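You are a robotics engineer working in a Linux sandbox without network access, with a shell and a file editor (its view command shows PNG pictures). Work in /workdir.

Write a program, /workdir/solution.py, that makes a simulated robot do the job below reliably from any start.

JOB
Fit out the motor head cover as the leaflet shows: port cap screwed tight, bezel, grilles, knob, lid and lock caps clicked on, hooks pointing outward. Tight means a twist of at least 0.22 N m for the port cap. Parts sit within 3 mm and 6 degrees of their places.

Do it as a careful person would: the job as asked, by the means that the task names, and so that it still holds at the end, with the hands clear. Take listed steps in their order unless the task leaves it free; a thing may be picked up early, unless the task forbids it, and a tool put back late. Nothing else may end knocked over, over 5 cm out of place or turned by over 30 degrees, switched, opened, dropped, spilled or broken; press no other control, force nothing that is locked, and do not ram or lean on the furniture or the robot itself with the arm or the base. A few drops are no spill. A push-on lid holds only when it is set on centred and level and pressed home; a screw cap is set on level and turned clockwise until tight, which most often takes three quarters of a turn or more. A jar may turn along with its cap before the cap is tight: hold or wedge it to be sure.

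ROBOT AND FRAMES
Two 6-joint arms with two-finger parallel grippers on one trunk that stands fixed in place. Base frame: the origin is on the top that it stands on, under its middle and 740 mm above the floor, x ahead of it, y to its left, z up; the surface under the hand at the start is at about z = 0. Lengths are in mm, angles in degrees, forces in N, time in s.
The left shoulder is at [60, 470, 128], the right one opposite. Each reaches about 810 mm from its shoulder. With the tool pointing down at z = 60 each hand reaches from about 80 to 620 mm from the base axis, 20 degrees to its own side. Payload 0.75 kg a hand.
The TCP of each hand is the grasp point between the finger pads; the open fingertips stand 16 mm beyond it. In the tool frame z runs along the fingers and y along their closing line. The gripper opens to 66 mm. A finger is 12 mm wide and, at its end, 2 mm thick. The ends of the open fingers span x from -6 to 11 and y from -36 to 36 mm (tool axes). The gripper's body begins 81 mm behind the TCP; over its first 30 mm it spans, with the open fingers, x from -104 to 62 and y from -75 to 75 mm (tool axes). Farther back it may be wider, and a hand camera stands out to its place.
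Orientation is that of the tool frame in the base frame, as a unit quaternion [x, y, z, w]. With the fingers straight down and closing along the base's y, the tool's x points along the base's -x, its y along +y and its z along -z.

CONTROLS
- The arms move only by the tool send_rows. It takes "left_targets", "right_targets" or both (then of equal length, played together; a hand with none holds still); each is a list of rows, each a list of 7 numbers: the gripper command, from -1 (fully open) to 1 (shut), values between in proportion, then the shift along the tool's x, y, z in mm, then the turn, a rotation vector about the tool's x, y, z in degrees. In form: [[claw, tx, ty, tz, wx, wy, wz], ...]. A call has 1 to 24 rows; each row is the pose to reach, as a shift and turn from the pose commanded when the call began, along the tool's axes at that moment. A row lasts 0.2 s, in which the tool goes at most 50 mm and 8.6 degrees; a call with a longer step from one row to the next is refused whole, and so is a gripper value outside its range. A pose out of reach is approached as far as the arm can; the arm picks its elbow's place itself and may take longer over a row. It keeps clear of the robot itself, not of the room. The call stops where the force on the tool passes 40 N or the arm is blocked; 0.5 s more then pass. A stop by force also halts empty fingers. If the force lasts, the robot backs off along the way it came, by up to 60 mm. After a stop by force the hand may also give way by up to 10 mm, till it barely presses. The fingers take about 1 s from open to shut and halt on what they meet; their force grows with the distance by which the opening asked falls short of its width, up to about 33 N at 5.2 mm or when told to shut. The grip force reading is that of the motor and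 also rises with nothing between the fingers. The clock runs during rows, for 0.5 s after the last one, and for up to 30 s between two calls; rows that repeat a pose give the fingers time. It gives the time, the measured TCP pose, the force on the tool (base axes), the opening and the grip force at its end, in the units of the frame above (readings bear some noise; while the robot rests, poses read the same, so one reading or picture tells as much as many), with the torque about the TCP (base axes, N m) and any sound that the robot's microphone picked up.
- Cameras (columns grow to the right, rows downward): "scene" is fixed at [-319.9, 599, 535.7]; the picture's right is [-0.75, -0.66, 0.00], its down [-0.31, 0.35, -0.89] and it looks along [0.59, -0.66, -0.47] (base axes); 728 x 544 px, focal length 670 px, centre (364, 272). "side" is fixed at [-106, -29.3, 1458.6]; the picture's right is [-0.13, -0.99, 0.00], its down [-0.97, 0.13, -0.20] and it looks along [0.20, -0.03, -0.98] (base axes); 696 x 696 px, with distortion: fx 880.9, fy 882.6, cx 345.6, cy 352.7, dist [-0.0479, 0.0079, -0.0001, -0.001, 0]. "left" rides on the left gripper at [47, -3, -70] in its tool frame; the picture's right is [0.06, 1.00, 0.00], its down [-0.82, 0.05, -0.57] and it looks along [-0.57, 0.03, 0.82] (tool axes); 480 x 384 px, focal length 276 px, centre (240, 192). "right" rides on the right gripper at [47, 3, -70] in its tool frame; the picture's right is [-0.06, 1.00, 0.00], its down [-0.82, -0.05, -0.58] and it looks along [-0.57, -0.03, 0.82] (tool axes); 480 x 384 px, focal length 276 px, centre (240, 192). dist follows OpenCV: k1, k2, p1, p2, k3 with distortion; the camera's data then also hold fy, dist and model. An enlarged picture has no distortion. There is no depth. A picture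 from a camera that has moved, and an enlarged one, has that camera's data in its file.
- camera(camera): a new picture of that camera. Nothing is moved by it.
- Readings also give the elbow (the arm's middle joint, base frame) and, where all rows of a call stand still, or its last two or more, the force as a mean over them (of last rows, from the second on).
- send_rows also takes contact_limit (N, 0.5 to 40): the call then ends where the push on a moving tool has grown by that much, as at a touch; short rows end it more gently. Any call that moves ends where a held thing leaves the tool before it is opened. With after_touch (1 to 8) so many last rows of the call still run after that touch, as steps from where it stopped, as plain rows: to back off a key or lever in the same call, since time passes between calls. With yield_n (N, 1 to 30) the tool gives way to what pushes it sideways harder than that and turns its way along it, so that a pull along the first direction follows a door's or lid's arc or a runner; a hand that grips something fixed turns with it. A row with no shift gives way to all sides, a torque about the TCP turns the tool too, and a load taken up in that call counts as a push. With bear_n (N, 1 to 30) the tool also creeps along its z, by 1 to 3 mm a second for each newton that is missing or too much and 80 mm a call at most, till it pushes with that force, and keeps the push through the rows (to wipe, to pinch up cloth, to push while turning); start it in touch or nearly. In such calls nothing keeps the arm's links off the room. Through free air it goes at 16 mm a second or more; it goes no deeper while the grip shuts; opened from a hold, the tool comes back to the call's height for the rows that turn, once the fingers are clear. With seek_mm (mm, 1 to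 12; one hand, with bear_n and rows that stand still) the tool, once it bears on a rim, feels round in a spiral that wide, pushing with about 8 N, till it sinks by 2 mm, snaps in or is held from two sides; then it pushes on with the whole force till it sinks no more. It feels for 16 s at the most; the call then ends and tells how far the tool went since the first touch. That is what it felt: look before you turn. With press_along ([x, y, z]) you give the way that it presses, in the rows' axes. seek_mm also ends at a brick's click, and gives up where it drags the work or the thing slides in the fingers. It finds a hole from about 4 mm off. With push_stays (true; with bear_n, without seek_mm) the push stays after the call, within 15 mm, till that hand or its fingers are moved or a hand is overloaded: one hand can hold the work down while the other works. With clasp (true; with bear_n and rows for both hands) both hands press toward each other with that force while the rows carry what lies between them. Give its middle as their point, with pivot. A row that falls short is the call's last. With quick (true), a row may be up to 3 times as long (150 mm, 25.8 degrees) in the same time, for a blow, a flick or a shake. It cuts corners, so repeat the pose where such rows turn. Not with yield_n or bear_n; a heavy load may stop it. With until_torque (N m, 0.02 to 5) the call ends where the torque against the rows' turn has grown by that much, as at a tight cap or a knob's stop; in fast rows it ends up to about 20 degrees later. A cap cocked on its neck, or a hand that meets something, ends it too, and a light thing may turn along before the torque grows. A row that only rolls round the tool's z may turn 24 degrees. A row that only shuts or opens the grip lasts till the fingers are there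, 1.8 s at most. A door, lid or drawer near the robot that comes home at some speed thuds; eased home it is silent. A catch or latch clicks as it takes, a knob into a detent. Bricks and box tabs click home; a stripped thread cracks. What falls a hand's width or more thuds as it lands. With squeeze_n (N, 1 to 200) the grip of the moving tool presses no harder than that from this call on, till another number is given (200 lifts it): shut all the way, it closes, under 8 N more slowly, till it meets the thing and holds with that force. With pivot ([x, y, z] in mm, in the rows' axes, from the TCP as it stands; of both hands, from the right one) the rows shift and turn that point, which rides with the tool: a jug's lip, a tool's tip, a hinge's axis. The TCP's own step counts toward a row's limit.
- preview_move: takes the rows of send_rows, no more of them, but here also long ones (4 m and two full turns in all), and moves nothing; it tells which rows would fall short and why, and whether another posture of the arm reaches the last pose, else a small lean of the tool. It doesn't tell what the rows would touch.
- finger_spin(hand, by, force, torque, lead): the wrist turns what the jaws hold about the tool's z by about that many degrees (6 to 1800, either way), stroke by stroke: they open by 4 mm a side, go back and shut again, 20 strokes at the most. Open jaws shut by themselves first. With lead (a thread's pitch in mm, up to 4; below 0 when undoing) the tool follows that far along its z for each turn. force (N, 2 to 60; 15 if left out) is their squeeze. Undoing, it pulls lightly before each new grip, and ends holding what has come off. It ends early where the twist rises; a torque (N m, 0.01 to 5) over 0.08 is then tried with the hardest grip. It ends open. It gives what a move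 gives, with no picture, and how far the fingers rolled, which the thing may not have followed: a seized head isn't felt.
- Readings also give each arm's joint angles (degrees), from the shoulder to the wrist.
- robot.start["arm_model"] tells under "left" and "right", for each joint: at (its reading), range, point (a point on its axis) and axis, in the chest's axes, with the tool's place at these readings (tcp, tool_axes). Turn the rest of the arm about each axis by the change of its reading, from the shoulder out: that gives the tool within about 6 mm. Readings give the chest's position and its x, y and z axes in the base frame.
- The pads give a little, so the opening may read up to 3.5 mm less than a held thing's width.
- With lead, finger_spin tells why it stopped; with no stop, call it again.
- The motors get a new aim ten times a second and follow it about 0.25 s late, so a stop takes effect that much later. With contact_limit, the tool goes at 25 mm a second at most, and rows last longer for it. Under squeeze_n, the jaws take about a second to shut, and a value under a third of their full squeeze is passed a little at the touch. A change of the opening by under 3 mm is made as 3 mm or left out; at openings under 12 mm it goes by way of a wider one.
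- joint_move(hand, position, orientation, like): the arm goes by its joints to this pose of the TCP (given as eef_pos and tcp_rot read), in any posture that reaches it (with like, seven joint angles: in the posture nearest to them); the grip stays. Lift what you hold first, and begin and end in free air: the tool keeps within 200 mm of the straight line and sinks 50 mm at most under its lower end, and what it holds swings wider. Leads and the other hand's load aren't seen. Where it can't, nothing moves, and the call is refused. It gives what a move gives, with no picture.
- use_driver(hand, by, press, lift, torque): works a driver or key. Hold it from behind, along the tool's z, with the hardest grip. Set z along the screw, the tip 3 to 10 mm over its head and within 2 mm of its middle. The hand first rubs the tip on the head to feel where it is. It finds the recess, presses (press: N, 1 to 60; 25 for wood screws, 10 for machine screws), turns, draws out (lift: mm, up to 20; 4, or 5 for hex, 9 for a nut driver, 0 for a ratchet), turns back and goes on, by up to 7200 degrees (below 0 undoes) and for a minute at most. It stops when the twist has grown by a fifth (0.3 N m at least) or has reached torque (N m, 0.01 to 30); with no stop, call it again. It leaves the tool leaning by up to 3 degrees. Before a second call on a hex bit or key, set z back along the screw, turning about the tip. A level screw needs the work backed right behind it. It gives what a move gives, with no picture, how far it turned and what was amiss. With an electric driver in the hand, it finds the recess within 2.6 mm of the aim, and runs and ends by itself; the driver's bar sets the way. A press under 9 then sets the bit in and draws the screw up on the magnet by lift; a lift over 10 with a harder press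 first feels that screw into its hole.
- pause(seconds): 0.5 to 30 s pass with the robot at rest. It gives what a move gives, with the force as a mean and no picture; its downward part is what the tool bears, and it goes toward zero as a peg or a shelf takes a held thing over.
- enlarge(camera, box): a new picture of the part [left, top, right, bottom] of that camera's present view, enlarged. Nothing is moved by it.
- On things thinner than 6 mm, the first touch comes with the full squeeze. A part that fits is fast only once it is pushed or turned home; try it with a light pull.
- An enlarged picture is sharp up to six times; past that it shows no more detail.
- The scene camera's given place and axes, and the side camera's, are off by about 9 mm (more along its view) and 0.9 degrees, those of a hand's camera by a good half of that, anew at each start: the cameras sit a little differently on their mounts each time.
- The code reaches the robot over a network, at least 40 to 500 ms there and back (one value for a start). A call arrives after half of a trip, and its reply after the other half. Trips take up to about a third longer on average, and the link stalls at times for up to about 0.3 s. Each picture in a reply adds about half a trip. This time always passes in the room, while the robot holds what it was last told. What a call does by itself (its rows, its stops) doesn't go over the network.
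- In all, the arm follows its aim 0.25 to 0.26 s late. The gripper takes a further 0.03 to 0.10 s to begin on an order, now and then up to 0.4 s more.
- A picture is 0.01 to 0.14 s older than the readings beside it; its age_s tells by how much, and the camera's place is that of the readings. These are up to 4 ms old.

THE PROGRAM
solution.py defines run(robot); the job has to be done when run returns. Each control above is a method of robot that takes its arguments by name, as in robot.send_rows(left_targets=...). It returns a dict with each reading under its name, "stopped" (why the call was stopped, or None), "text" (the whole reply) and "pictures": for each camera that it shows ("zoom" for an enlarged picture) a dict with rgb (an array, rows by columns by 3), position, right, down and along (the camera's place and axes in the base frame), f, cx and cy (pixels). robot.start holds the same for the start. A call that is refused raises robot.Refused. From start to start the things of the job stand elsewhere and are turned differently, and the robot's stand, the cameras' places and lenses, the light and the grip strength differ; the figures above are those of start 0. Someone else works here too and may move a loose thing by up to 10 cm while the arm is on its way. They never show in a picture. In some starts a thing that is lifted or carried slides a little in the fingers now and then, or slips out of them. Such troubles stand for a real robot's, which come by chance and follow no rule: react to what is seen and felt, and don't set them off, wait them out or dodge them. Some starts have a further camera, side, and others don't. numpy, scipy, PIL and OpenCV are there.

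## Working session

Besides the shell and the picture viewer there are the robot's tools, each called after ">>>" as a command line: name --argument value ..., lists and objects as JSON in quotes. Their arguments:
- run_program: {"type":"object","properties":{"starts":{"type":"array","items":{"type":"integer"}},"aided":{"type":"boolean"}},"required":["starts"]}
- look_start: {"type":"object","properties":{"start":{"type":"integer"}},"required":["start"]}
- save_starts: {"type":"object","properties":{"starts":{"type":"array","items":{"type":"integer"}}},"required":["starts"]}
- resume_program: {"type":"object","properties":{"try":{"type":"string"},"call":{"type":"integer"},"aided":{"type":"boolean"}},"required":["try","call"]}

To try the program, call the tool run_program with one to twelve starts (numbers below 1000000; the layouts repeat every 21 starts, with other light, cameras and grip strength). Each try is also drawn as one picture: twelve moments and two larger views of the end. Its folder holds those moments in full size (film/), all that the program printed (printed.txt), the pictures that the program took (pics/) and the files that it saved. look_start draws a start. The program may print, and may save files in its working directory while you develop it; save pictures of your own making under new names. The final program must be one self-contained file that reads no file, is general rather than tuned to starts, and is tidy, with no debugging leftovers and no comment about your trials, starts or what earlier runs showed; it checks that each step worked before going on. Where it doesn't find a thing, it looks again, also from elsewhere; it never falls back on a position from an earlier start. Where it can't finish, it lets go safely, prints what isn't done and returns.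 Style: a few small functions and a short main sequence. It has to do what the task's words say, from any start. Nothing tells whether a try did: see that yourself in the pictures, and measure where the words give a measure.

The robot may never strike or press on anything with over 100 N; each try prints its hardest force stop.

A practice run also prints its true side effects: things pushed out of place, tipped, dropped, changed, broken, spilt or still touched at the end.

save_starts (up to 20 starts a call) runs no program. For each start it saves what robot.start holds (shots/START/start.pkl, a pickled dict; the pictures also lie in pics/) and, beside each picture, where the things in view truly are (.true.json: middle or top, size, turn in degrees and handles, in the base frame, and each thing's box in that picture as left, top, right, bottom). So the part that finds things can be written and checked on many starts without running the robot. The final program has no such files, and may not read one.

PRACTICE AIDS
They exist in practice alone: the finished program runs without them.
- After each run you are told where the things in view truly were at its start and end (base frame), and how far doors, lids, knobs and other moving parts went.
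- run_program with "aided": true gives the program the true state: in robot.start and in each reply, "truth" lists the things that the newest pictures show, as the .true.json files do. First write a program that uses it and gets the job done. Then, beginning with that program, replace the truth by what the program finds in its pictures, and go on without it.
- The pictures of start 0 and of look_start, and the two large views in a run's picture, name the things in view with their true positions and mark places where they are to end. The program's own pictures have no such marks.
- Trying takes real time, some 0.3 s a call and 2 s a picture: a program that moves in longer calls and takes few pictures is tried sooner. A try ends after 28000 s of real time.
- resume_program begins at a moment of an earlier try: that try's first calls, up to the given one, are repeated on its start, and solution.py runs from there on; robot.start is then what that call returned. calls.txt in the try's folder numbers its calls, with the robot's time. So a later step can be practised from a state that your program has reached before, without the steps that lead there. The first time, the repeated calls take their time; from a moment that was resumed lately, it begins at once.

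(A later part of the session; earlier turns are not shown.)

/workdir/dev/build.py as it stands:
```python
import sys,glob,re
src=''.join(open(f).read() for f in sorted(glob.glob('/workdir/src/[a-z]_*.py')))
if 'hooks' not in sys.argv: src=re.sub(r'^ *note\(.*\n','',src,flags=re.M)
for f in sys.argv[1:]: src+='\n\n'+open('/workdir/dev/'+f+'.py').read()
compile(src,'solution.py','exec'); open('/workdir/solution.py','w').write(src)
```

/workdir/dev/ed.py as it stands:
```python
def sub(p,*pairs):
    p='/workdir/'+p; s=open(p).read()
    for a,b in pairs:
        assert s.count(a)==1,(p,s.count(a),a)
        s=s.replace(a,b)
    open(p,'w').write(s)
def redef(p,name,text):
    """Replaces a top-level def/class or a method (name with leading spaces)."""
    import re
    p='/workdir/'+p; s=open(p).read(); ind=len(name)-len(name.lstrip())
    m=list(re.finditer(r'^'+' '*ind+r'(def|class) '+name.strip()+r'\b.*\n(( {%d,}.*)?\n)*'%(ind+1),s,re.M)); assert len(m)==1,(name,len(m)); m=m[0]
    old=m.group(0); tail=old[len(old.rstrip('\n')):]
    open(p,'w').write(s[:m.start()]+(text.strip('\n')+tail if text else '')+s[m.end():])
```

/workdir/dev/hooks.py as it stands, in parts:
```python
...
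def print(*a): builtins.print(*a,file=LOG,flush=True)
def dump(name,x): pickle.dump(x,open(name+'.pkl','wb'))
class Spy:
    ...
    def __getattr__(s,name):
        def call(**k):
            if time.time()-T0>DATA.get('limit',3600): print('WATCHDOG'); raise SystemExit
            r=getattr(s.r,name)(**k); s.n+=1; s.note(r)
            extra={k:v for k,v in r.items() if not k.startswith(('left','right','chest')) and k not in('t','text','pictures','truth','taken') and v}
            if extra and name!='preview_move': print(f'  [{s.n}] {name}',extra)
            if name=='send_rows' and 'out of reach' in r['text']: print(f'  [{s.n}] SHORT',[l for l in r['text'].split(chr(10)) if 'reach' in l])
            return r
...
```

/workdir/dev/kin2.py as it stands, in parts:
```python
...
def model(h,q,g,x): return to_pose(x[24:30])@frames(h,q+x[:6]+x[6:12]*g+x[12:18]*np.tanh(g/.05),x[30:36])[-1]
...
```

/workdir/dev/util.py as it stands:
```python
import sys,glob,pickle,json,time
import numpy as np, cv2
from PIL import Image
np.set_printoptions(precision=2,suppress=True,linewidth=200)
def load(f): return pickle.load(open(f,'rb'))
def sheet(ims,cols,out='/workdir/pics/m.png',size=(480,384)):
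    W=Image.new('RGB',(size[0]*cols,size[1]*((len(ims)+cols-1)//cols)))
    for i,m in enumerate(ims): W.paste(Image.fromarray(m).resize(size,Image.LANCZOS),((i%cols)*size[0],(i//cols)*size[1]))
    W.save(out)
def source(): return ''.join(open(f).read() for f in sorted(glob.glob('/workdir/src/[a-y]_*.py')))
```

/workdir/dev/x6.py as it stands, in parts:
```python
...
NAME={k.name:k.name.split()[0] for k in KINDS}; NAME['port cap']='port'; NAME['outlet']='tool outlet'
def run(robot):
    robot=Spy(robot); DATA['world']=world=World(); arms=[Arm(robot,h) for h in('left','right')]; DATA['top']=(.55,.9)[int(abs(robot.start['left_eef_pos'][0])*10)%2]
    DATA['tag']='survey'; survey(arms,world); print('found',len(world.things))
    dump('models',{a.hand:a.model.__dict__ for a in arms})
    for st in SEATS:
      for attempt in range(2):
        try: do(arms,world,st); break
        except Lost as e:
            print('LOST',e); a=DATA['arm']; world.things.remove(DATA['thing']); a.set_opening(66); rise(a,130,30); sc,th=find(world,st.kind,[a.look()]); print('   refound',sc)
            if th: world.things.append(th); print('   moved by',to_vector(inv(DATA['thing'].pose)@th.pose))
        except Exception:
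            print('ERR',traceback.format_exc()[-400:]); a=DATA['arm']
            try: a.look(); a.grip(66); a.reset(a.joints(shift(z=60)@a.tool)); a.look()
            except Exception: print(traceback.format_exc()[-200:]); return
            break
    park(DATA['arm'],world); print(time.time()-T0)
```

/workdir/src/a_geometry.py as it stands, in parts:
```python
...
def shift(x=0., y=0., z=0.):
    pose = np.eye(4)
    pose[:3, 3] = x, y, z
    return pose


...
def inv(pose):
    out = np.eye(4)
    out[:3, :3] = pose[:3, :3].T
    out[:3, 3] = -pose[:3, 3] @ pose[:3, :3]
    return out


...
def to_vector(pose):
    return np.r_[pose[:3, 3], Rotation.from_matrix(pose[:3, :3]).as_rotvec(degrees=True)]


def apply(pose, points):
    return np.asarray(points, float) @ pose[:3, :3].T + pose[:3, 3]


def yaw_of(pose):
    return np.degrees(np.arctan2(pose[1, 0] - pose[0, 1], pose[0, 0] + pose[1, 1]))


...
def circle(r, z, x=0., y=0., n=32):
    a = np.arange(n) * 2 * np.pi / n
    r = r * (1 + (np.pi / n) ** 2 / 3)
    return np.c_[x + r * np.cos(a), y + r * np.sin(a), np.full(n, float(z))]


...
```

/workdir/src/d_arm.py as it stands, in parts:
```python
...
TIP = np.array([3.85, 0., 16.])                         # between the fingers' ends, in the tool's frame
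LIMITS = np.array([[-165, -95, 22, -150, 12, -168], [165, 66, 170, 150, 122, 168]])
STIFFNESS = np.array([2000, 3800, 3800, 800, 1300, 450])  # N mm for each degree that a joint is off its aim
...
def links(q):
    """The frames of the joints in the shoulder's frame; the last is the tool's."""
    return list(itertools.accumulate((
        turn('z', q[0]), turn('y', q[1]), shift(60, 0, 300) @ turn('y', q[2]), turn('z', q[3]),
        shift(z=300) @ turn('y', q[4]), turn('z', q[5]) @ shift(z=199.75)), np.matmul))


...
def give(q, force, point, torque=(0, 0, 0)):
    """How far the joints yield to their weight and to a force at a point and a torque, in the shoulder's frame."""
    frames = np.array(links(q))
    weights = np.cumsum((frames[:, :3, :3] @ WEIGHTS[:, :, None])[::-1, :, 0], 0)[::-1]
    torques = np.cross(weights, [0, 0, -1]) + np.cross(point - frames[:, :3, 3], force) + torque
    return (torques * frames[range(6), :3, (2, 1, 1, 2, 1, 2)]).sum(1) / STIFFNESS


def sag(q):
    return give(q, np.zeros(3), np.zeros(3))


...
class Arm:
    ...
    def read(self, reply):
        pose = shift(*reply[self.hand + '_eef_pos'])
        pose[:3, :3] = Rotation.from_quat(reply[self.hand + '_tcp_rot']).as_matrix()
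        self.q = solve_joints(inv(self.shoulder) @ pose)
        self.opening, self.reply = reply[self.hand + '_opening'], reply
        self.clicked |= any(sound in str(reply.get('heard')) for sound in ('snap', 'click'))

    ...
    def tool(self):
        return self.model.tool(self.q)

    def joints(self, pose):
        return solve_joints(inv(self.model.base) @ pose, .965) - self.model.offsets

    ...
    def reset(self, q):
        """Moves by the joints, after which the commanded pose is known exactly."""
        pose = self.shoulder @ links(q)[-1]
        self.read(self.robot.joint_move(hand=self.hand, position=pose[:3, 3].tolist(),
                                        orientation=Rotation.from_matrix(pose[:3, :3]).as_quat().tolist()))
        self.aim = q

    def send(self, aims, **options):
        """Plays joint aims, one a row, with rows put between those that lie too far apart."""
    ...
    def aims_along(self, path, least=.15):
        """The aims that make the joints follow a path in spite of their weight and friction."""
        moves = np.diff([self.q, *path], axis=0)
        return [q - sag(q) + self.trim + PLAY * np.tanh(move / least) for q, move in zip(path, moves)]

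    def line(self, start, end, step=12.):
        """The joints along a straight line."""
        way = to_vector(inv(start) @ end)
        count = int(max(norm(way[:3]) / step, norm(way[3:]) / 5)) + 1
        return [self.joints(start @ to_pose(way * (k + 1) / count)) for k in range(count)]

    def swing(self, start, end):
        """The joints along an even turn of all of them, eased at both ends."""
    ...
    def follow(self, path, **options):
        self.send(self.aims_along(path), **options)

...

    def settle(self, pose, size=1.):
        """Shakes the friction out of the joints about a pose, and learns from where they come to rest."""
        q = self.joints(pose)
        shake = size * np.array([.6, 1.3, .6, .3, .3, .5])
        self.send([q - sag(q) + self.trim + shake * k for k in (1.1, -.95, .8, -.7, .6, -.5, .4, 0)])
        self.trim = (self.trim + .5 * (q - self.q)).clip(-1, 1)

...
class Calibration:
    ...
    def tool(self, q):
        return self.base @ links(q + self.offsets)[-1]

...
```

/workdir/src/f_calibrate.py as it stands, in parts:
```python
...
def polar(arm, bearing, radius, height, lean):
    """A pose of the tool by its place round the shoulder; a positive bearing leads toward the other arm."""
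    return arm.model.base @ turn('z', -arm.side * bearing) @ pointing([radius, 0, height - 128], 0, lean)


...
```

```bash
cd /workdir; cat > dev/sm.py <<'E'
import sys,re,glob
# per step: number of tries / max stir radius / press force at click
for f in sorted(glob.glob(f'/workdir/runs/{sys.argv[1]}*/log.txt')):
    out=[]
    for b in open(f).read().split('\n== ')[1:]:
        name=b[:3]; n=b.count('ease 4'); r=max([float(x) for x in re.findall(r'stir ([\d.]+)',b)]+[0]); F=re.findall(r'press (\d+)',b)
        out.append(name+':'+(f'{n}x' if n!=1 else '')+f'{r:.1f}'+(f'/{F[-1] if F else 0}N' if 'snap' in b else '')+(' LOST' if 'LOST' in b else '')+(' ERR' if 'ERR' in b else ''))
    print(f.split('/')[3][9:],*out)
E
python3 dev/sm.py 015; grep -hE "Trouble|Error|LOST|moved by|refound|stopped|SHORT|heard" runs/015_*/log.txt | grep -v "'snap'}" | grep -v raise | cut -c1-200
```

```text
0 sea:0.6 por:4x3.0 ERR fil:2x3.0 fil:0.6 gri:0.6/18N gri:0.0/13N red:1.2 gre:0.0 len:4x3.0 ERR con:0.6 out:0.6 bez:0.6 kno:0.6 ERR lid:0.0/24N han:1.2 loc:0.6/18N loc:1.2/18N hoo:0.6 hoo:2x3.0
1 sea:0x0.0 LOST ERR por:4x3.0 ERR fil:1.2 fil:0.6 gri:3x3.0/13N gri:0.6/13N red:1.2 gre:0.6 len:4x3.0 ERR con:1.2 out:0.0 bez:2x2.4 kno:1.2/24N ERR lid:1.2/13N han:0.0 loc:0.0/13N loc:4x3.0 ERR hoo:1.8 hoo:1.2
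12 sea:4x3.0 ERR por:4x3.0 ERR fil:0.0 fil:2.4 gri:0.6/18N gri:0x0.0 LOST gri:0.0/13N red:0.0 gre:0.6 len:4x3.0 ERR con:0.0 out:1.2 bez:2x3.0 kno:3x3.0/30N lid:1.2/24N han:1.8 loc:0.6/24N loc:0.6/18N hoo:0.6 hoo:1.2
16 sea:0x0.0 ERR por:4x3.0 ERR fil:1.8 fil:0.6 gri:1.2/18N gri:0.6/18N red:0.6 gre:0.0 len:4x3.0 ERR con:2x3.0 out:0.6 bez:0.0/13N kno:2x3.0/18N lid:0.6/13N han:1.8 loc:0.0/13N loc:0.0/18N hoo:1.8 hoo:0.0
3 sea:2.4 por:3x3.0 ERR fil:2.4 fil:2.4 ERR gri:1.2/18N red:0.6 gre:0.6 len:1.2 con:0.0 out:0.6 bez:1.2/18N kno:0.6/13N lid:0.6/18N han:1.2 loc:3.0 ERR loc:1.8/13N hoo:1.2 hoo:0.6
5 sea:0.0 por:4x3.0 ERR fil:2x3.0 fil:0x0.0 LOST fil:0x0.0 LOST gri:2.4/24N gri:0.6/13N red:0.0 gre:0.6 len:4x3.0 ERR con:0.0 out:2x3.0 ERR kno:1.2/18N lid:0.0/13N han:2x3.0 loc:0.6/13N loc:0.6/13N hoo:0.6 hoo:0.6
<run_path>.Trouble: the port cap does not go in
<run_path>.Trouble: the lens does not go in
  [682] send_rows {'stopped': 'stopped in row 3 (left hand): the force on the tool passed its limit at 40 N (the readings are from after the stop); the commanded pose is now the measured one', 'stops 
<run_path>.Trouble: stopped in row 3 (left hand): the force on the tool passed its limit at 40 N (the readings are from after the stop); the commanded pose is now the measured one
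  [713] send_rows {'heard': 'snap', 'stops so far': '1, the hardest at 40 N'}
  [788] send_rows {'heard': 'snap', 'stops so far': '1, the hardest at 40 N'}
  [823] send_rows {'heard': 'snap', 'stops so far': '1, the hardest at 40 N'}
LOST the seal is not where it was
   refound 0.0
ValueError: min() iterable argument is empty
<run_path>.Trouble: the port cap does not go in
<run_path>.Trouble: the lens does not go in
  [711] send_rows {'stopped': 'stopped in row 3 (left hand): the force on the tool passed its limit at 40 N (the readings are from after the stop); the commanded pose is now the measured one', 'heard'
<run_path>.Trouble: stopped in row 3 (left hand): the force on the tool passed its limit at 40 N (the readings are from after the stop); the commanded pose is now the measured one
  [749] send_rows {'heard': 'snap', 'stops so far': '1, the hardest at 40 N'}
  [815] send_rows {'heard': 'snap', 'stops so far': '1, the hardest at 40 N'}
  [854] send_rows {'heard': 'pop', 'stops so far': '1, the hardest at 40 N'}
<run_path>.Trouble: the lock cap does not go in
<run_path>.Trouble: the seal does not go in
<run_path>.Trouble: the port cap does not go in
LOST the grille is not where it was
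   refound 0.655367916280573
   moved by [-59.19  24.26   0.2    0.12  -0.2  156.33]
<run_path>.Trouble: the lens does not go in
  [100] SHORT ["right hand out of reach, approached as far as the arm can: row 2 (row 2: the arm would meet the robot's body; short by 12.0 mm and 0.0 degrees)"]
<run_path>.Trouble: a move fell short
<run_path>.Trouble: the port cap does not go in
<run_path>.Trouble: the lens does not go in
<run_path>.Trouble: the port cap does not sit in the fingers
AttributeError: 'NoneType' object has no attribute 'hand'
<run_path>.Trouble: the lock cap does not sit in the fingers
<run_path>.Trouble: the port cap does not go in
LOST the filter is not where it was
   refound 0.1329584794358283
   moved by [-211.41   80.95    0.85   -0.      0.15   54.02]
LOST the filter is not where it was
   refound 0.11734753856486195
   moved by [ 17.13 230.47   0.14   0.04   0.08  -0.66]
<run_path>.Trouble: the lens does not go in
AttributeError: 'NoneType' object has no attribute 'hand'
```

```bash
cd /workdir; sed -i "s/'pictures','truth','taken')/'pictures','truth','taken','stops so far')/" dev/hooks.py; cat > dev/blk.py <<'E'
import sys,re
# blk.py 015_0 name[:k] [maxlines] [regex]
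R=sys.argv[1].replace('_','_start'); name,_,k=sys.argv[2].partition(':')
B=[b for b in open(f'/workdir/runs/{R}/log.txt').read().split('\n== ')[1:] if b.startswith(name)]
L=[re.sub(r'\s+',' ',l)[:170] for l in B[int(k or 0)].split('\n')]
if len(sys.argv)>4: L=[l for l in L if re.search(sys.argv[4],l)]
print('\n'.join(L[:int(sys.argv[3]) if len(sys.argv)>3 else 40]))
E
python3 dev/blk.py 015_0 lens 32; python3 dev/blk.py 015_0 seal; python3 dev/blk.py 015_1 port 30;  python3 dev/blk.py 015_16 'red sw' 30
```

```text
lens left lean 10 34.03855314219176 t 672.3 560
 [458] track 0.56 [ 1.72 0.43 0.07 -0.12 0.08 -0. ] z -0.5
 [461] track 0.53 [-0.26 0.24 1.28 0.33 0.25 -0. ] z 0.8
 down [0.74 0.43 0.19]
 [467] refit 0.43 [-0.63 0.51 0.79 -0.43 0.38 0.29]
 [470] refit 0.46 [-0.23 -0.01 0.16 0.02 0.16 0. ]
 [470] refit 0.52 [-0.36 -0.04 0.89 -0.05 1.16 0.22]
 ease 4 [-2.38 -2.17 -0.89 0.01 -0.06 -0.36]
 ease 2 [ 2.02 0.56 1.29 -0.29 -0.17 0.28]
 ease 0 [ 0.96 0.85 0.99 -0.12 -0.12 -0.13]
 ease -2 [ 0.62 1.21 2.49 0.01 -0.02 0.03]
 stir 0.0 [ 0.66 1.34 9.69 0.01 -0.02 0.03]
 stir 0.6 [-0.26 1.32 8.55 0.11 0.3 -0.15]
 stir 0.0 [ 0.03 1.12 3.37 0.05 0.08 -0.17]
 stir 0.0 [ 0.32 1.21 2.51 0.08 -0.17 -0.07]
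 stir 0.6 [-0.15 1.41 2.51 0.08 -0.16 0. ]
 stir 1.2 [ 0.09 1.36 2.86 -0.19 0. -0.43]
 stir 1.7999999999999998 [-0.23 1.28 2.78 -0.1 -0.14 -0.5 ]
 stir 2.4 [-0.27 1.26 2.81 -0.18 -0.35 -0.25]
 stir 3.0 [ 0.12 1.04 2.79 -0.25 -0.21 -0.34]
 [489] refit 0.45 [-0.23 0.01 -0.17 0.13 0.12 0.01]
 [489] refit 0.50 [ 0.03 0.02 -0.03 0.04 1.52 0.11]
 ease 4 [-0.06 -0.46 0.82 0.02 -0.27 0.12]
 ease 2 [ 2.3 1.71 1.95 -0.23 0.04 0.08]
 ease 0 [-0.37 -0.62 3.87 -0.13 -0. -0.07]
 ease -2 [ 0.16 -0.77 3.77 -0.28 -0.08 -0. ]
 stir 0.0 [ 0.16 -0.77 11.17 -0.28 -0.08 -0. ]
 stir 0.6 [0.07 1.45 7.97 0.38 0.25 0.25]
 stir 0.0 [-0.11 0.7 6.73 0.12 0.39 -0.28]
 stir 0.0 [-0.01 0.57 6.76 0.17 0.15 -0.25]
 stir 0.6 [-0.41 1.22 3.26 0.45 0.32 -0.18]
 stir 0.0 [-0.05 0.61 2.67 -0.01 -0.03 -0.11]
seal right lean 0 27.6 t 140.8 110
 [98] track 0.73 [ 0.11 -0.83 0.33 -0.24 0.01 0. ] z -0.5
 [101] track 0.56 [-0.07 0.28 0.17 -0.67 -0.07 0. ] z -0.4
 down [-2.04 0.31 -0.33]
 [107] refit 0.52 [-0.77 -1.72 -0.21 -0.34 -1.22 -2.4 ]
 [110] refit 0.61 [ 0.05 -0. 0.1 -0.07 -0.09 0.04]
 [110] refit 0.62 [-0.03 0. 0.16 -0.02 -0.21 0.25]
 ease 4 [-0.11 -0.39 -0.79 0.08 0.13 -0.02]
 ease 2 [-0.59 0.42 -2.78 0.19 0.16 -0.06]
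 ease 0 [-0.39 0.01 -0.69 0.08 0.14 -0.06]
 ease -2 [ 0.07 -0.09 1.46 -0.02 0.01 0.09]
 stir 0.0 [ 0.47 -0.83 18.4 -0.35 -0.13 -0.3 ]
 stir 0.0 [ 0.47 -0.83 18.3 -0.35 -0.13 -0.3 ]
 stir 0.6 [ 0.14 -0.03 17.47 -0.02 0.02 -0.19]
 [126] refit 0.16 [-0.22 0.18 -0.49 -0.46 0.06 -0.72]
 [126] refit 0.37 [ 0.38 -2.19 8.29 5.82 1.15 0.64]
 SEAT seal False [([74.0, 85.0], 2)]
port cap right lean 5 65.13814875952045 t 172.7 129
 [107] track 0.47 [ 0.95 -0.77 -0.17 0.01 -0. 3.99] z 0.8
 [110] track 0.46 [ 0.13 -0.01 -0.32 0.06 0.09 0.02] z 0.5
 down [-0.15 -0.94 -0.46]
 [116] refit 0.49 [ 0.27 -0.8 -0.33 -0.03 0.18 0.26]
 [119] refit 0.56 [-0.05 0.01 0.05 0. 0.05 0.02]
 [119] refit 0.57 [-0.06 0.02 0.06 0.02 0.08 0.04]
 ease 4 [-0.11 -0.77 0.88 0.24 0.05 0.02]
 ease 2 [ 0.07 0.16 -2.86 -0.26 -0.01 -0.08]
 ease 0 [ 1.52 0.34 3.12 -0.17 -0.41 -0.09]
 ease -2 [ 1.76 0.28 1.4 -0.02 -0.35 -0.07]
 stir 0.0 [ 2.02 0.19 10.61 -0.07 -0.45 -0.07]
 stir 0.6 [ 0.37 -0.38 8.21 0.09 0.22 -0.43]
 stir 0.0 [ 0.35 -0.34 8.21 0.04 0.12 -0.06]
 stir 0.6 [ 0.49 -0.18 8.21 0.05 0.12 -0.42]
 stir 1.2 [ 1.31 -0.28 8.22 -0.07 0.05 -1.1 ]
 stir 1.7999999999999998 [ 1.31 -0.27 8.23 -0.05 0.04 -1.46]
 stir 2.4 [ 1.53 -0.13 8.24 -0.09 0.18 -2.08]
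 stir 3.0 [ 1.76 -0.43 8.23 0.02 0.14 -2.08]
 [137] refit 0.56 [-0.12 -0.01 0.08 -0.13 -0.73 0.32]
 [137] refit 0.59 [-0.1 -0.01 0.06 -0.14 -0.98 0.43]
 ease 4 [ 0.23 0.62 -0.67 -0.06 0.11 0.04]
 ease 2 [-0.35 -0.27 -2.19 0. -0.03 0.18]
 ease 0 [ 1.48 -0.23 -0.2 0.02 -0.66 -0.27]
 ease -2 [ 1.42 -0.4 1.71 -0.04 -0.51 -0.28]
 stir 0.0 [ 1.49 -0.34 11.01 -0.05 -0.51 -0.13]
 stir 0.6 [ 0.22 -0.75 8.02 -0.03 0.1 -0.65]
 stir 0.0 [ 0.37 -0.8 8.01 0.01 -0.4 -0.52]
 stir 0.6 [ 0.22 -0.76 8. 0.13 -0.08 -0.27]
 stir 1.2 [ 0.26 -0.81 8.01 -0.02 -0.14 -0.42]
red switch left lean 0 50.0 t 74.9 381
 [339] track 0.44 [ 0.19 0.4 0.29 0.01 -0.01 1.07] z 0.6
 [342] track 0.44 [-0. 0.41 0.12 0.21 -0.09 -0.23] z 0.7
 down [0.58 0.04 0.46]
 [348] refit 0.46 [0.18 0.72 0.45 0.13 0.16 0.11]
 [351] refit 0.51 [-0.03 -0. 0.02 -0.02 0.09 -0.01]
 [351] refit 0.51 [-0.04 -0. 0.03 -0.08 0.14 -0.06]
 ease 4 [ 1.42 0.56 0.52 0.11 -0.31 0.04]
 ease 2 [ 0.42 -0.51 0.89 -0.22 -0.14 0.04]
 ease 0 [-0.03 -0.38 0.5 -0.14 -0.06 0.03]
 ease -2 [ 0.45 -0.97 1.48 -0.3 -0.22 0.03]
 stir 0.0 [ 1.1 -0.43 7.89 -0.22 -0.14 0.03]
 stir 0.6 [0.87 0.15 5.46 0.51 0.1 0.03]
 stir 0.0 [ 0.67 -0.18 1.52 0.11 0.02 0.18]
 stir 0.0 [ 0.81 -0.12 0.91 0.02 -0.06 0.17]
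 press 5 [ 0.84 0.64 14.89] [-0.3, 2.9, 6.1]
 [369] refit 0.52 [ 0.81 -0.28 0.76 0.33 0.26 -0.02]
 [369] refit 0.52 [ 0.84 -0.23 0.79 0.42 0.18 -0.01]
 SEAT red switch False [([56.0, 83.0], 0)]
```

```bash
cd /workdir && python3 dev/blk.py 015_0 knob 30 'stir|press|lean'; python3 dev/blk.py 015_1 knob 30 'stir|press|lean';python3 dev/blk.py 015_0 lid 30 'stir|press|lean'; python3 - <<'E'
import glob,re,collections
D=collections.defaultdict(list)
for f in sorted(glob.glob('/workdir/runs/015*/log.txt')):
    for b in open(f).read().split('\n== ')[1:]:
        for t in b.split('ease 4')[1:]:
            z=re.findall(r'stir [\d.]+ \[\s*\S+\s+\S+\s+(\S+)',t)
            if z: D[b[:3]].append(round(float(z[-1]),1))
for k,v in D.items(): print(k,*v)
E
```

```text
knob left lean 15 47.25086521574721 t 957.7 823
 stir 0.0 [ 0.54 -0.81 9.74 -0.26 -0.37 -0.02]
 stir 0.6 [0.62 1.09 3.84 0.5 0.37 0.21]
 press 8 [0.39 1.77 8.84] [-0.5, 4.0, 7.4]
 press 13 [0.47 1.75 8.74] [0.6, -2.3, 17.5]
 press 18 [0.46 1.74 8.54] [2.1, -8.3, 23.8]
 press 24 [0.63 2.61 3.01] [-1.2, 4.9, 22.3]
knob left lean 5 47.25086521574721 t 1086.2 851
 stir 0.0 [ 0.22 -0.9 9.29 -0.36 -0.15 -0.03]
 stir 0.6 [ 0.92 -0.37 8.43 -0.01 -0.16 0.56]
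 stir 1.2 [ 0.29 0.81 3.17 0.22 0.36 -0.14]
 press 8 [0.17 1.03 8.18] [3.3, -8.0, 13.6]
 press 13 [0.18 1.08 7.96] [-2.2, 4.2, 15.0]
 press 18 [0.28 0.92 7.74] [0.3, -2.8, 23.1]
 press 24 [0.3 1.42 1.67] [-2.8, 4.0, 21.1]
lid left lean 25 61.125297712123206 t 999.5 870
 stir 0.0 [ 1. 1.21 2.46 0.02 -0.25 -0.03]
 press 8 [ 1.57 -0.18 9.62] [-1.0, 0.1, 9.9]
 press 13 [ 1.69 -0.2 9.53] [1.4, -5.2, 18.6]
 press 18 [ 1.5 -0.28 9.14] [0.0, 2.2, 22.4]
 press 24 [1.17 0.12 3.68] [0.3, 1.5, 24.6]
sea 17.5 18.3 19.2 19.4 18.3 17.0 17.1
por 9.2 8.3 8.3 7.9 8.2 7.9 11.0 15.2 13.2 13.0 12.6 12.1 11.7 8.5 8.6 11.5 20.4 19.8 19.5 17.2 15.9 15.7 14.7
fil 20.5 0.5 0.8 0.4 0.6 1.4 1.2 1.3 1.3 0.4 0.4 10.3 0.7
gri 4.7 4.1 9.6 13.9 2.8 3.7 2.4 3.9 1.7 3.8 2.6 2.8 3.1
red 0.6 1.0 1.1 0.9 1.1 1.0
gre 0.8 1.0 0.9 0.8 0.8 0.8
len 2.8 2.5 2.6 2.5 1.8 1.9 2.3 2.3 2.8 3.0 2.6 2.6 10.8 2.1 1.7 2.1 1.3 3.8 2.7 2.4 2.2
con 1.1 1.3 0.9 16.3 0.5 0.3 0.6
out 1.0 1.2 0.8 0.4 0.6 9.8 0.9
bez 3.0 7.3 3.0 13.8 4.1 4.0 3.4
kno 3.8 3.2 10.8 12.6 3.5 10.2 2.3 5.4 1.6
lid 2.5 4.1 3.8 1.9 3.7
han 1.0 0.9 1.2 0.3 1.4 20.7 1.5
loc 4.6 4.0 2.6 7.6 9.9 9.8 9.4 3.4 3.9 2.5 2.8 11.5 2.1 2.3 4.5
hoo -0.8 15.1 1.1 -0.6 0.7 0.8 -0.0 0.9 0.3 -0.2 -0.1 -0.3 0.9
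```

```bash
cd /workdir
cd dev && python3 - <<'E'
from ed import *
redef('src/d_arm.py','    ease','''
    def steer(self, pose, point, q):
        """Joints that put a point of the tool where a pose has it, while waist and elbow, which stick, stay as in q."""
        q, free = q.copy(), [1, 3, 4, 5]
        for _ in range(3):
            frames = self.model.base @ np.array(links(q + self.model.offsets))
            axes, spot = frames[range(6), :3, AXES], apply(frames[-1], point)
            slopes = np.c_[np.radians(np.cross(axes, spot - frames[:, :3, 3])), axes[:, 2]]
            q[free] += np.linalg.solve(slopes[free].T, np.r_[apply(pose, point) - spot, yaw_of(pose @ inv(frames[-1]))])
        return q

    def ease(self, pose, point=TIP, learning=.6):
        """Takes one short, exact step, and learns from how the wrist misses it."""
        q = self.steer(pose, point, self.q)
        self.send(self.aims_along([q], .05) * 2)
        self.trim[3:5] += learning * (q - self.q)[3:5].clip(-.3, .3)
''')
sub('src/d_arm.py',("frames[range(6), :3, (2, 1, 1, 2, 1, 2)]","frames[range(6), :3, AXES]"),("LIMITS = ","AXES = 2, 1, 1, 2, 1, 2\nLIMITS = "),
('''    def settle(self, pose, size=1.):
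        """Shakes the friction out of the joints about a pose, and learns from where they come to rest."""
        q = self.joints(pose)
''','''    def settle(self, q, size=1.):
        """Shakes the friction out of the joints about these angles, and learns from where they come to rest."""
'''))
open('x7.py','w').write('''
def run(robot):
    robot=Spy(robot); arms=[Arm(robot,h) for h in('left','right')]; rng=np.random.default_rng(int(abs(robot.start['left_eef_pos'][0])*10)); R=[]
    P=TIP+[0,0,12]
    for a in arms: a.reset(a.joints(shift(z=20)@a.tool)); a.follow(a.swing(a.tool,polar(a,5,270,200,-25)))
    for a in arms:
        for k in range(8):
            r=rng.uniform(330,620); rim=polar(a,rng.uniform(50,75),r,150,max(0,(r-500)/4)); 
            a.follow(a.swing(a.tool,shift(z=40)@rim)); a.follow(a.line(a.tool,shift(z=14)@rim))
            q=a.steer(shift(z=12)@rim,P,a.joints(rim)); a.settle(q); rec=[(q,a.aim,a.q,apply(a.tool,P)-apply(shift(z=12)@rim,P))]
            for z in (8,5,2.5,0,-2.5):
                T=shift(z=z)@rim; q=a.steer(T,P,a.q); a.ease(T,P); rec.append((q,a.aim,a.q,apply(a.tool,P)-apply(T,P)))
                if z==0: tl=to_vector(a.tool@inv(T))[3:]
            R.append((a.hand,r,rec,tl))
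        a.follow(a.swing(a.tool,polar(a,5,270,200,-25)))
    dump('R',R)
''')
E
cd .. && python3 dev/build.py hooks x7
```

```text
(no output)
```

>>> run_program --starts '[0,1]'

```text
start 0: the program ran to its end; ended at 183 s after 134 calls; force stops 0; side effects: none; picture: runs/016_start0/film.png
truly, at the start (base frame, mm): red rocker switch middle [98.0, 34.0, 14.0], turned -77.0 degrees; green rocker switch middle [203.0, 176.0, 14.0], turned -89.0 degrees; pilot lens middle [257.0, 166.0, 12.0], turned -80.0 degrees; speed controller middle [164.0, 278.0, 16.0], turned -77.0 degrees; tool outlet middle [92.0, 270.0, 15.0], turned -79.0 degrees; port seal middle [204.0, -535.0, 5.0], turned -110.0 degrees; cover handle middle [424.0, 185.0, 30.0], turned -103.0 degrees; exhaust filter middle [150.0, -328.0, 10.0], turned -99.0 degrees; cord hook middle [432.0, -372.0, 21.0], turned 81.0 degrees; exhaust filter middle [49.0, -317.0, 10.0], turned -54.0 degrees; cord hook middle [426.0, -440.0, 21.0], turned -72.0 degrees; switch bezel middle [326.0, 213.0, 11.0], turned -92.0 degrees; speed knob middle [250.0, 208.0, 8.0], turned -115.0 degrees; outlet lid middle [143.0, 205.0, 7.0], turned -102.0 degrees; port cap middle [433.0, -503.0, 11.0], turned -72.0 degrees; exhaust grille middle [267.0, -345.0, 12.0], turned -72.0 degrees
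truly, at the end (base frame, mm): red rocker switch middle [98.0, 34.0, 14.0], turned -77.0 degrees; green rocker switch middle [203.0, 176.0, 14.0], turned -89.0 degrees; pilot lens middle [257.0, 166.0, 12.0], turned -80.0 degrees; speed controller middle [164.0, 278.0, 16.0], turned -77.0 degrees; tool outlet middle [92.0, 270.0, 15.0], turned -79.0 degrees; port seal middle [204.0, -535.0, 5.0], turned -110.0 degrees; cover handle middle [424.0, 185.0, 30.0], turned -103.0 degrees; exhaust filter middle [150.0, -328.0, 10.0], turned -99.0 degrees; cord hook middle [432.0, -372.0, 21.0], turned 81.0 degrees; exhaust filter middle [49.0, -317.0, 10.0], turned -54.0 degrees; cord hook middle [426.0, -440.0, 21.0], turned -72.0 degrees; switch bezel middle [326.0, 213.0, 11.0], turned -92.0 degrees; speed knob middle [250.0, 208.0, 8.0], turned -115.0 degrees; outlet lid middle [143.0, 205.0, 7.0], turned -102.0 degrees; port cap middle [433.0, -503.0, 11.0], turned -72.0 degrees; exhaust grille middle [267.0, -345.0, 12.0], turned -72.0 degrees

start 1: the program ran to its end; ended at 199 s after 134 calls; force stops 0; side effects: none; picture: runs/016_start1/film.png
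truly, at the start (base frame, mm): red rocker switch middle [111.0, 64.0, 14.0], turned -124.0 degrees; green rocker switch middle [263.0, 131.0, 14.0], turned -80.0 degrees; pilot lens middle [283.0, 180.0, 12.0], turned -83.0 degrees; speed controller middle [115.0, 155.0, 16.0], turned -58.0 degrees; tool outlet middle [101.0, 309.0, 15.0], turned -86.0 degrees; port seal middle [231.0, -379.0, 5.0], turned -112.0 degrees; cover handle middle [449.0, 216.0, 30.0], turned -86.0 degrees; exhaust filter middle [133.0, -261.0, 10.0], turned -68.0 degrees; cord hook middle [464.0, -273.0, 21.0], turned 76.0 degrees; exhaust filter middle [210.0, -265.0, 10.0], turned -58.0 degrees; cord hook middle [468.0, -343.0, 21.0], turned -93.0 degrees; switch bezel middle [374.0, 252.0, 11.0], turned -94.0 degrees; speed knob middle [216.0, 133.0, 8.0], turned -87.0 degrees; outlet lid middle [214.0, 201.0, 7.0], turned -98.0 degrees; port cap middle [446.0, -450.0, 11.0], turned -111.0 degrees; exhaust grille middle [318.0, -270.0, 12.0], turned -106.0 degrees
truly, at the end (base frame, mm): red rocker switch middle [111.0, 64.0, 14.0], turned -124.0 degrees; green rocker switch middle [263.0, 131.0, 14.0], turned -80.0 degrees; pilot lens middle [283.0, 180.0, 12.0], turned -83.0 degrees; speed controller middle [115.0, 155.0, 16.0], turned -58.0 degrees; tool outlet middle [101.0, 309.0, 15.0], turned -86.0 degrees; port seal middle [231.0, -379.0, 5.0], turned -112.0 degrees; cover handle middle [449.0, 216.0, 30.0], turned -86.0 degrees; exhaust filter middle [133.0, -261.0, 10.0], turned -68.0 degrees; cord hook middle [464.0, -273.0, 21.0], turned 76.0 degrees; exhaust filter middle [210.0, -265.0, 10.0], turned -58.0 degrees; cord hook middle [468.0, -343.0, 21.0], turned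 -93.0 degrees; switch bezel middle [374.0, 252.0, 11.0], turned -94.0 degrees; speed knob middle [216.0, 133.0, 8.0], turned -87.0 degrees; outlet lid middle [214.0, 201.0, 7.0], turned -98.0 degrees; port cap middle [446.0, -450.0, 11.0], turned -111.0 degrees; exhaust grille middle [318.0, -270.0, 12.0], turned -106.0 degrees
```

```bash
cd /workdir/dev && cat > t15.py <<'E'
from util import *
for f in sorted(glob.glob(f'/workdir/runs/{sys.argv[1]}*/R.pkl')):
  R=load(f)
  for h in('left','right'):
    E=np.array([[x[3] for x in rec] for hh,r,rec,tl in R if hh==h]); Q=np.array([[x[2]-x[0] for x in rec] for hh,r,rec,tl in R if hh==h])
    print(h,'xy rms',np.sqrt((E[...,:2]**2).sum(2).mean(0)),'z mean',E[...,2].mean(0),'sd',E[...,2].std(0),'tilt',np.sqrt((np.array([t for hh,_,_,t in R if hh==h])**2).mean(0)),'q',np.sqrt((Q[:,2:]**2).mean((0,1))))
for x in R[2][2]: print(x[0]-R[2][2][0][0],x[1]-x[0],x[2]-x[0])
E
python3 t15.py 016
```

```text
left xy rms [1.77 0.96 1.39 0.89 1.29 1.14] z mean [-0.59  0.98  2.03  2.47  2.71  3.56] sd [2.48 0.91 1.38 1.94 2.3  2.74] tilt [0.52 0.52 0.14] q [0.03 0.4  0.15 0.19 0.26 0.13]
right xy rms [2.09 1.07 0.8  0.94 1.05 1.07] z mean [-0.29  1.7   2.02  2.3   1.95  1.64] sd [1.17 1.45 1.42 1.54 1.77 1.08] tilt [0.38 0.34 0.08] q [0.04 0.32 0.17 0.13 0.27 0.1 ]
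left xy rms [1.36 0.74 0.78 1.   0.74 1.27] z mean [-0.49  2.65  3.44  3.51  3.9   2.94] sd [1.36 1.05 1.4  1.84 1.78 2.13] tilt [0.52 0.35 0.18] q [0.03 0.44 0.13 0.15 0.24 0.14]
right xy rms [1.06 1.04 0.83 1.14 0.75 0.69] z mean [-0.38  1.45  1.71  1.46  1.88  1.79] sd [1.71 1.07 0.75 1.62 1.46 1.3 ] tilt [0.35 0.31 0.16] q [0.04 0.23 0.12 0.17 0.18 0.17]
[0. 0. 0. 0. 0. 0.] [-0.04 -1.07 -0.36  0.05 -0.15 -0.09] [ 0.11 -0.33  0.13  0.15 -0.15 -0.05]
[ 0.11  0.55  0.13 -0.17 -0.11  0.14] [-0.09 -0.32 -0.43 -0.15 -0.03  0.18] [-0.02 -0.22  0.    0.01  0.07  0.01]
[ 0.09  1.04  0.13 -0.13 -0.08  0.11] [-0.09 -0.33 -0.42  0.02 -0.14 -0.22] [ 0.02 -0.38  0.04 -0.03 -0.33  0.06]
[ 0.11  1.42  0.17 -0.17 -0.11  0.14] [-0.09 -0.33 -0.42 -0.04  0.13 -0.2 ] [ 0.04 -0.16  0.04 -0.09  0.13 -0.07]
[ 0.15  1.8   0.21 -0.24 -0.14  0.2 ] [-0.09 -0.34 -0.42  0.08 -0.05  0.18] [-0.06 -0.1  -0.01  0.1  -0.03  0.2 ]
[ 0.09  2.22  0.2  -0.14 -0.11  0.12] [-0.09 -0.34 -0.42 -0.02  0.06 -0.32] [ 0.02 -0.05  0.04 -0.05  0.25 -0.26]
```

```bash
cd /workdir/dev && cat x5.py t13.py t14.py; cat > t16.py <<'E'
from lib import *
ims=[]
for f in sorted(glob.glob(f'/workdir/runs/{sys.argv[1]}*/R.pkl')):
  R=load(f); 
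  for j in range(6):
    im=np.full((300,300,3),255,'u1'); cv2.line(im,(150,0),(150,300),(200,)*3); cv2.line(im,(0,150),(300,150),(200,)*3); cv2.line(im,(0,300),(300,0),(200,)*3); k=75 if j==1 else 150
    for h,r,rec,_ in R:
        for a,b in zip(rec,rec[1:]):
            e=b[1]+sag(b[2]); cv2.circle(im,(int(150+k*(e-a[2])[j]),int(150-k*(e-b[2])[j])),2,(255,0,0) if h=='left' else (0,0,255),-1)
    ims.append(im)
sheet(ims,6,size=(300,300))
E
python3 t16.py 016
```

```text
def run(robot):
    DATA['limit']=900; robot=Spy(robot); arms=[Arm(robot,h) for h in('left','right')]; J=[]
    for a in arms: a.reset(a.joints(shift(z=20)@a.tool)); a.follow(a.swing(a.tool,polar(a,5,270,200,-25)))
    for a in arms:
        for r,lean,step,rows,still in((450,0,2,1,0),(450,0,2,1,3),(450,0,4,4,0),(520,0,2,1,0),(520,0,2,2,3),(590,20,2,1,0),(590,20,1,1,3)):
            P=polar(a,-5,r,95,lean)
            a.follow(a.swing(a.tool,shift(z=10)@P)); a.follow([a.joints(P)]); last=P
            for z in range(1,8):
                T=shift(z=-z*step)@P; q=a.joints(T); prev=a.joints(last); last=T
                aim=q-sag(q)+PLAY*np.sign((q-prev).round(3)); a.send(list(np.linspace(a.aim,aim,rows+1)[1:])+[aim]*still); Q=[a.q]
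                for k in range(2): a.read(robot.pause(seconds=.5)); Q.append(a.q)
                J.append(dict(hand=a.hand,key=(r,lean,step,rows,still),z=z,goal=q,dq=q-prev,aim=aim,Q=Q))
        a.follow(a.swing(a.tool,polar(a,5,270,200,-25)))
    dump('J',J)
from lib import *
J=load(f'../runs/014_start6/J.pkl')
def cart(j,q): return ((turn('z',-j['goal'][0])@(links(q)[-1]-links(j['goal'])[-1]))[:3,3])
for h in('left','right'):
  for key in dict.fromkeys(j['key'] for j in J):
    L=[j for j in J if j['hand']==h and j['key']==key]; E=np.array([[j['aim']+sag(q)-q for q in j['Q']] for j in L])[1:,:,[1,2,4]]; C=np.array([[cart(j,q) for q in j['Q']] for j in L])[1:]
    print(h[0],key,L[3]['dq'][[1,2,4]],'lag',E[:,0].mean(0),E[:,2].mean(0),'sd',E[:,2].std(0),'cart',C[:,0].mean(0),C[:,0].std(0),'later',C[:,2].mean(0),C[:,2].std(0))
for j in J[:7]+J[21:28]: print(j['z'],*[(q-j['goal'])[[0,1,2,4]] for q in j['Q']])
from lib import *
ims=[]
for R,n in(('012_start6',153),('012_start6',618),('012_start6',754),('012_start6',842),('012_start6',895),('012_start6',463)):
    p=pic(R,n); im=p.raw.astype('f4'); lo,hi=np.percentile(im[60:330,120:360],[3,99]); ims.append(np.clip(255*((im-lo)/(hi-lo)).clip(0,1)**(.5 if n==618 else 1.5 if n==153 else 1),0,255).astype('u1'))
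sheet(ims,3,size=(560,448))
```

View /workdir/pics/m.png

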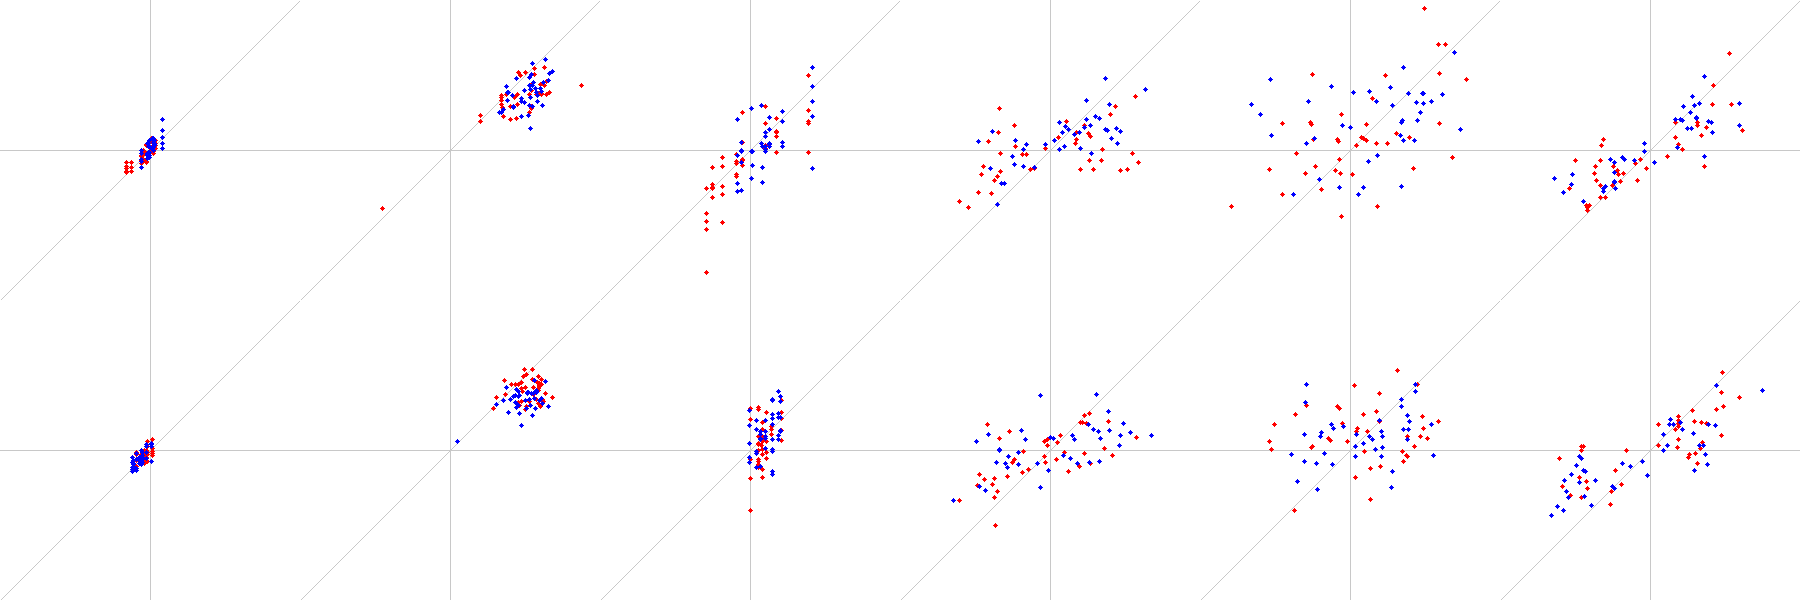

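```bash
cd /workdir && cat > dev/x8.py <<'E'
def run(robot):
    robot=Spy(robot); arms=[Arm(robot,h) for h in('left','right')]; R={}
    for a in arms: a.reset(a.joints(shift(z=20)@a.tool)); a.follow(a.swing(a.tool,polar(a,5,270,200,-25)))
    T=polar(a,0,470,120,0); a.follow(a.swing(a.tool,T)); a.settle(a.joints(T)); base=a.aim
    def rec(k): R.setdefault(k,[]).append((a.aim,a.q,{x[6:]:v for x,v in a.reply.items() if x.startswith('right')}))
    for k in range(10): a.send([base]); rec('still')
    for k in range(16): a.send([base+.002*(-1)**k]); rec('tiny')
    for k in range(16): a.send([base+np.array([0,0,0,0,0,.6*(-1)**k])]); rec('j6')
    for k in range(16): a.send([base+np.array([0,0,0,0,.6*(-1)**k,0])]); rec('j5')
    for k in range(16): a.send([base+np.array([0,0,0,0,.6*(-1)**k,0])]*6); rec('j5long')
    for k in range(16): a.send([base+np.array([.2*(-1)**k,0,0,0,0,0])]); rec('j1')
    for k in range(16): a.send([base+np.array([0,0,0,0,.1*k,0])]); rec('j5ramp')
    for k in range(16): a.send([base+np.array([0,.25*k,0,0,0,0])]); rec('j2ramp')
    for k in range(12): a.reset(base+np.array([0,0,0,0,.6*(-1)**k,0])); rec('jm')
    dump('R',R)
E
python3 dev/build.py hooks x8
```

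```text
(no output)
```

>>> run_program --starts '[1]'

```text
start 1: the program ran to its end; ended at 155 s after 140 calls; force stops 0; side effects: none; picture: runs/017_start1/film.png
truly, at the start (base frame, mm): red rocker switch middle [111.0, 64.0, 14.0], turned -124.0 degrees; green rocker switch middle [263.0, 131.0, 14.0], turned -80.0 degrees; pilot lens middle [283.0, 180.0, 12.0], turned -83.0 degrees; speed controller middle [115.0, 155.0, 16.0], turned -58.0 degrees; tool outlet middle [101.0, 309.0, 15.0], turned -86.0 degrees; port seal middle [231.0, -379.0, 5.0], turned -112.0 degrees; cover handle middle [449.0, 216.0, 30.0], turned -86.0 degrees; exhaust filter middle [133.0, -261.0, 10.0], turned -68.0 degrees; cord hook middle [464.0, -273.0, 21.0], turned 76.0 degrees; exhaust filter middle [210.0, -265.0, 10.0], turned -58.0 degrees; cord hook middle [468.0, -343.0, 21.0], turned -93.0 degrees; switch bezel middle [374.0, 252.0, 11.0], turned -94.0 degrees; speed knob middle [216.0, 133.0, 8.0], turned -87.0 degrees; outlet lid middle [214.0, 201.0, 7.0], turned -98.0 degrees; port cap middle [446.0, -450.0, 11.0], turned -111.0 degrees; exhaust grille middle [318.0, -270.0, 12.0], turned -106.0 degrees
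truly, at the end (base frame, mm): red rocker switch middle [111.0, 64.0, 14.0], turned -124.0 degrees; green rocker switch middle [263.0, 131.0, 14.0], turned -80.0 degrees; pilot lens middle [283.0, 180.0, 12.0], turned -83.0 degrees; speed controller middle [115.0, 155.0, 16.0], turned -58.0 degrees; tool outlet middle [101.0, 309.0, 15.0], turned -86.0 degrees; port seal middle [231.0, -379.0, 5.0], turned -112.0 degrees; cover handle middle [449.0, 216.0, 30.0], turned -86.0 degrees; exhaust filter middle [133.0, -261.0, 10.0], turned -68.0 degrees; cord hook middle [464.0, -273.0, 21.0], turned 76.0 degrees; exhaust filter middle [210.0, -265.0, 10.0], turned -58.0 degrees; cord hook middle [468.0, -343.0, 21.0], turned -93.0 degrees; switch bezel middle [374.0, 252.0, 11.0], turned -94.0 degrees; speed knob middle [216.0, 133.0, 8.0], turned -87.0 degrees; outlet lid middle [214.0, 201.0, 7.0], turned -98.0 degrees; port cap middle [446.0, -450.0, 11.0], turned -111.0 degrees; exhaust grille middle [318.0, -270.0, 12.0], turned -106.0 degrees
```

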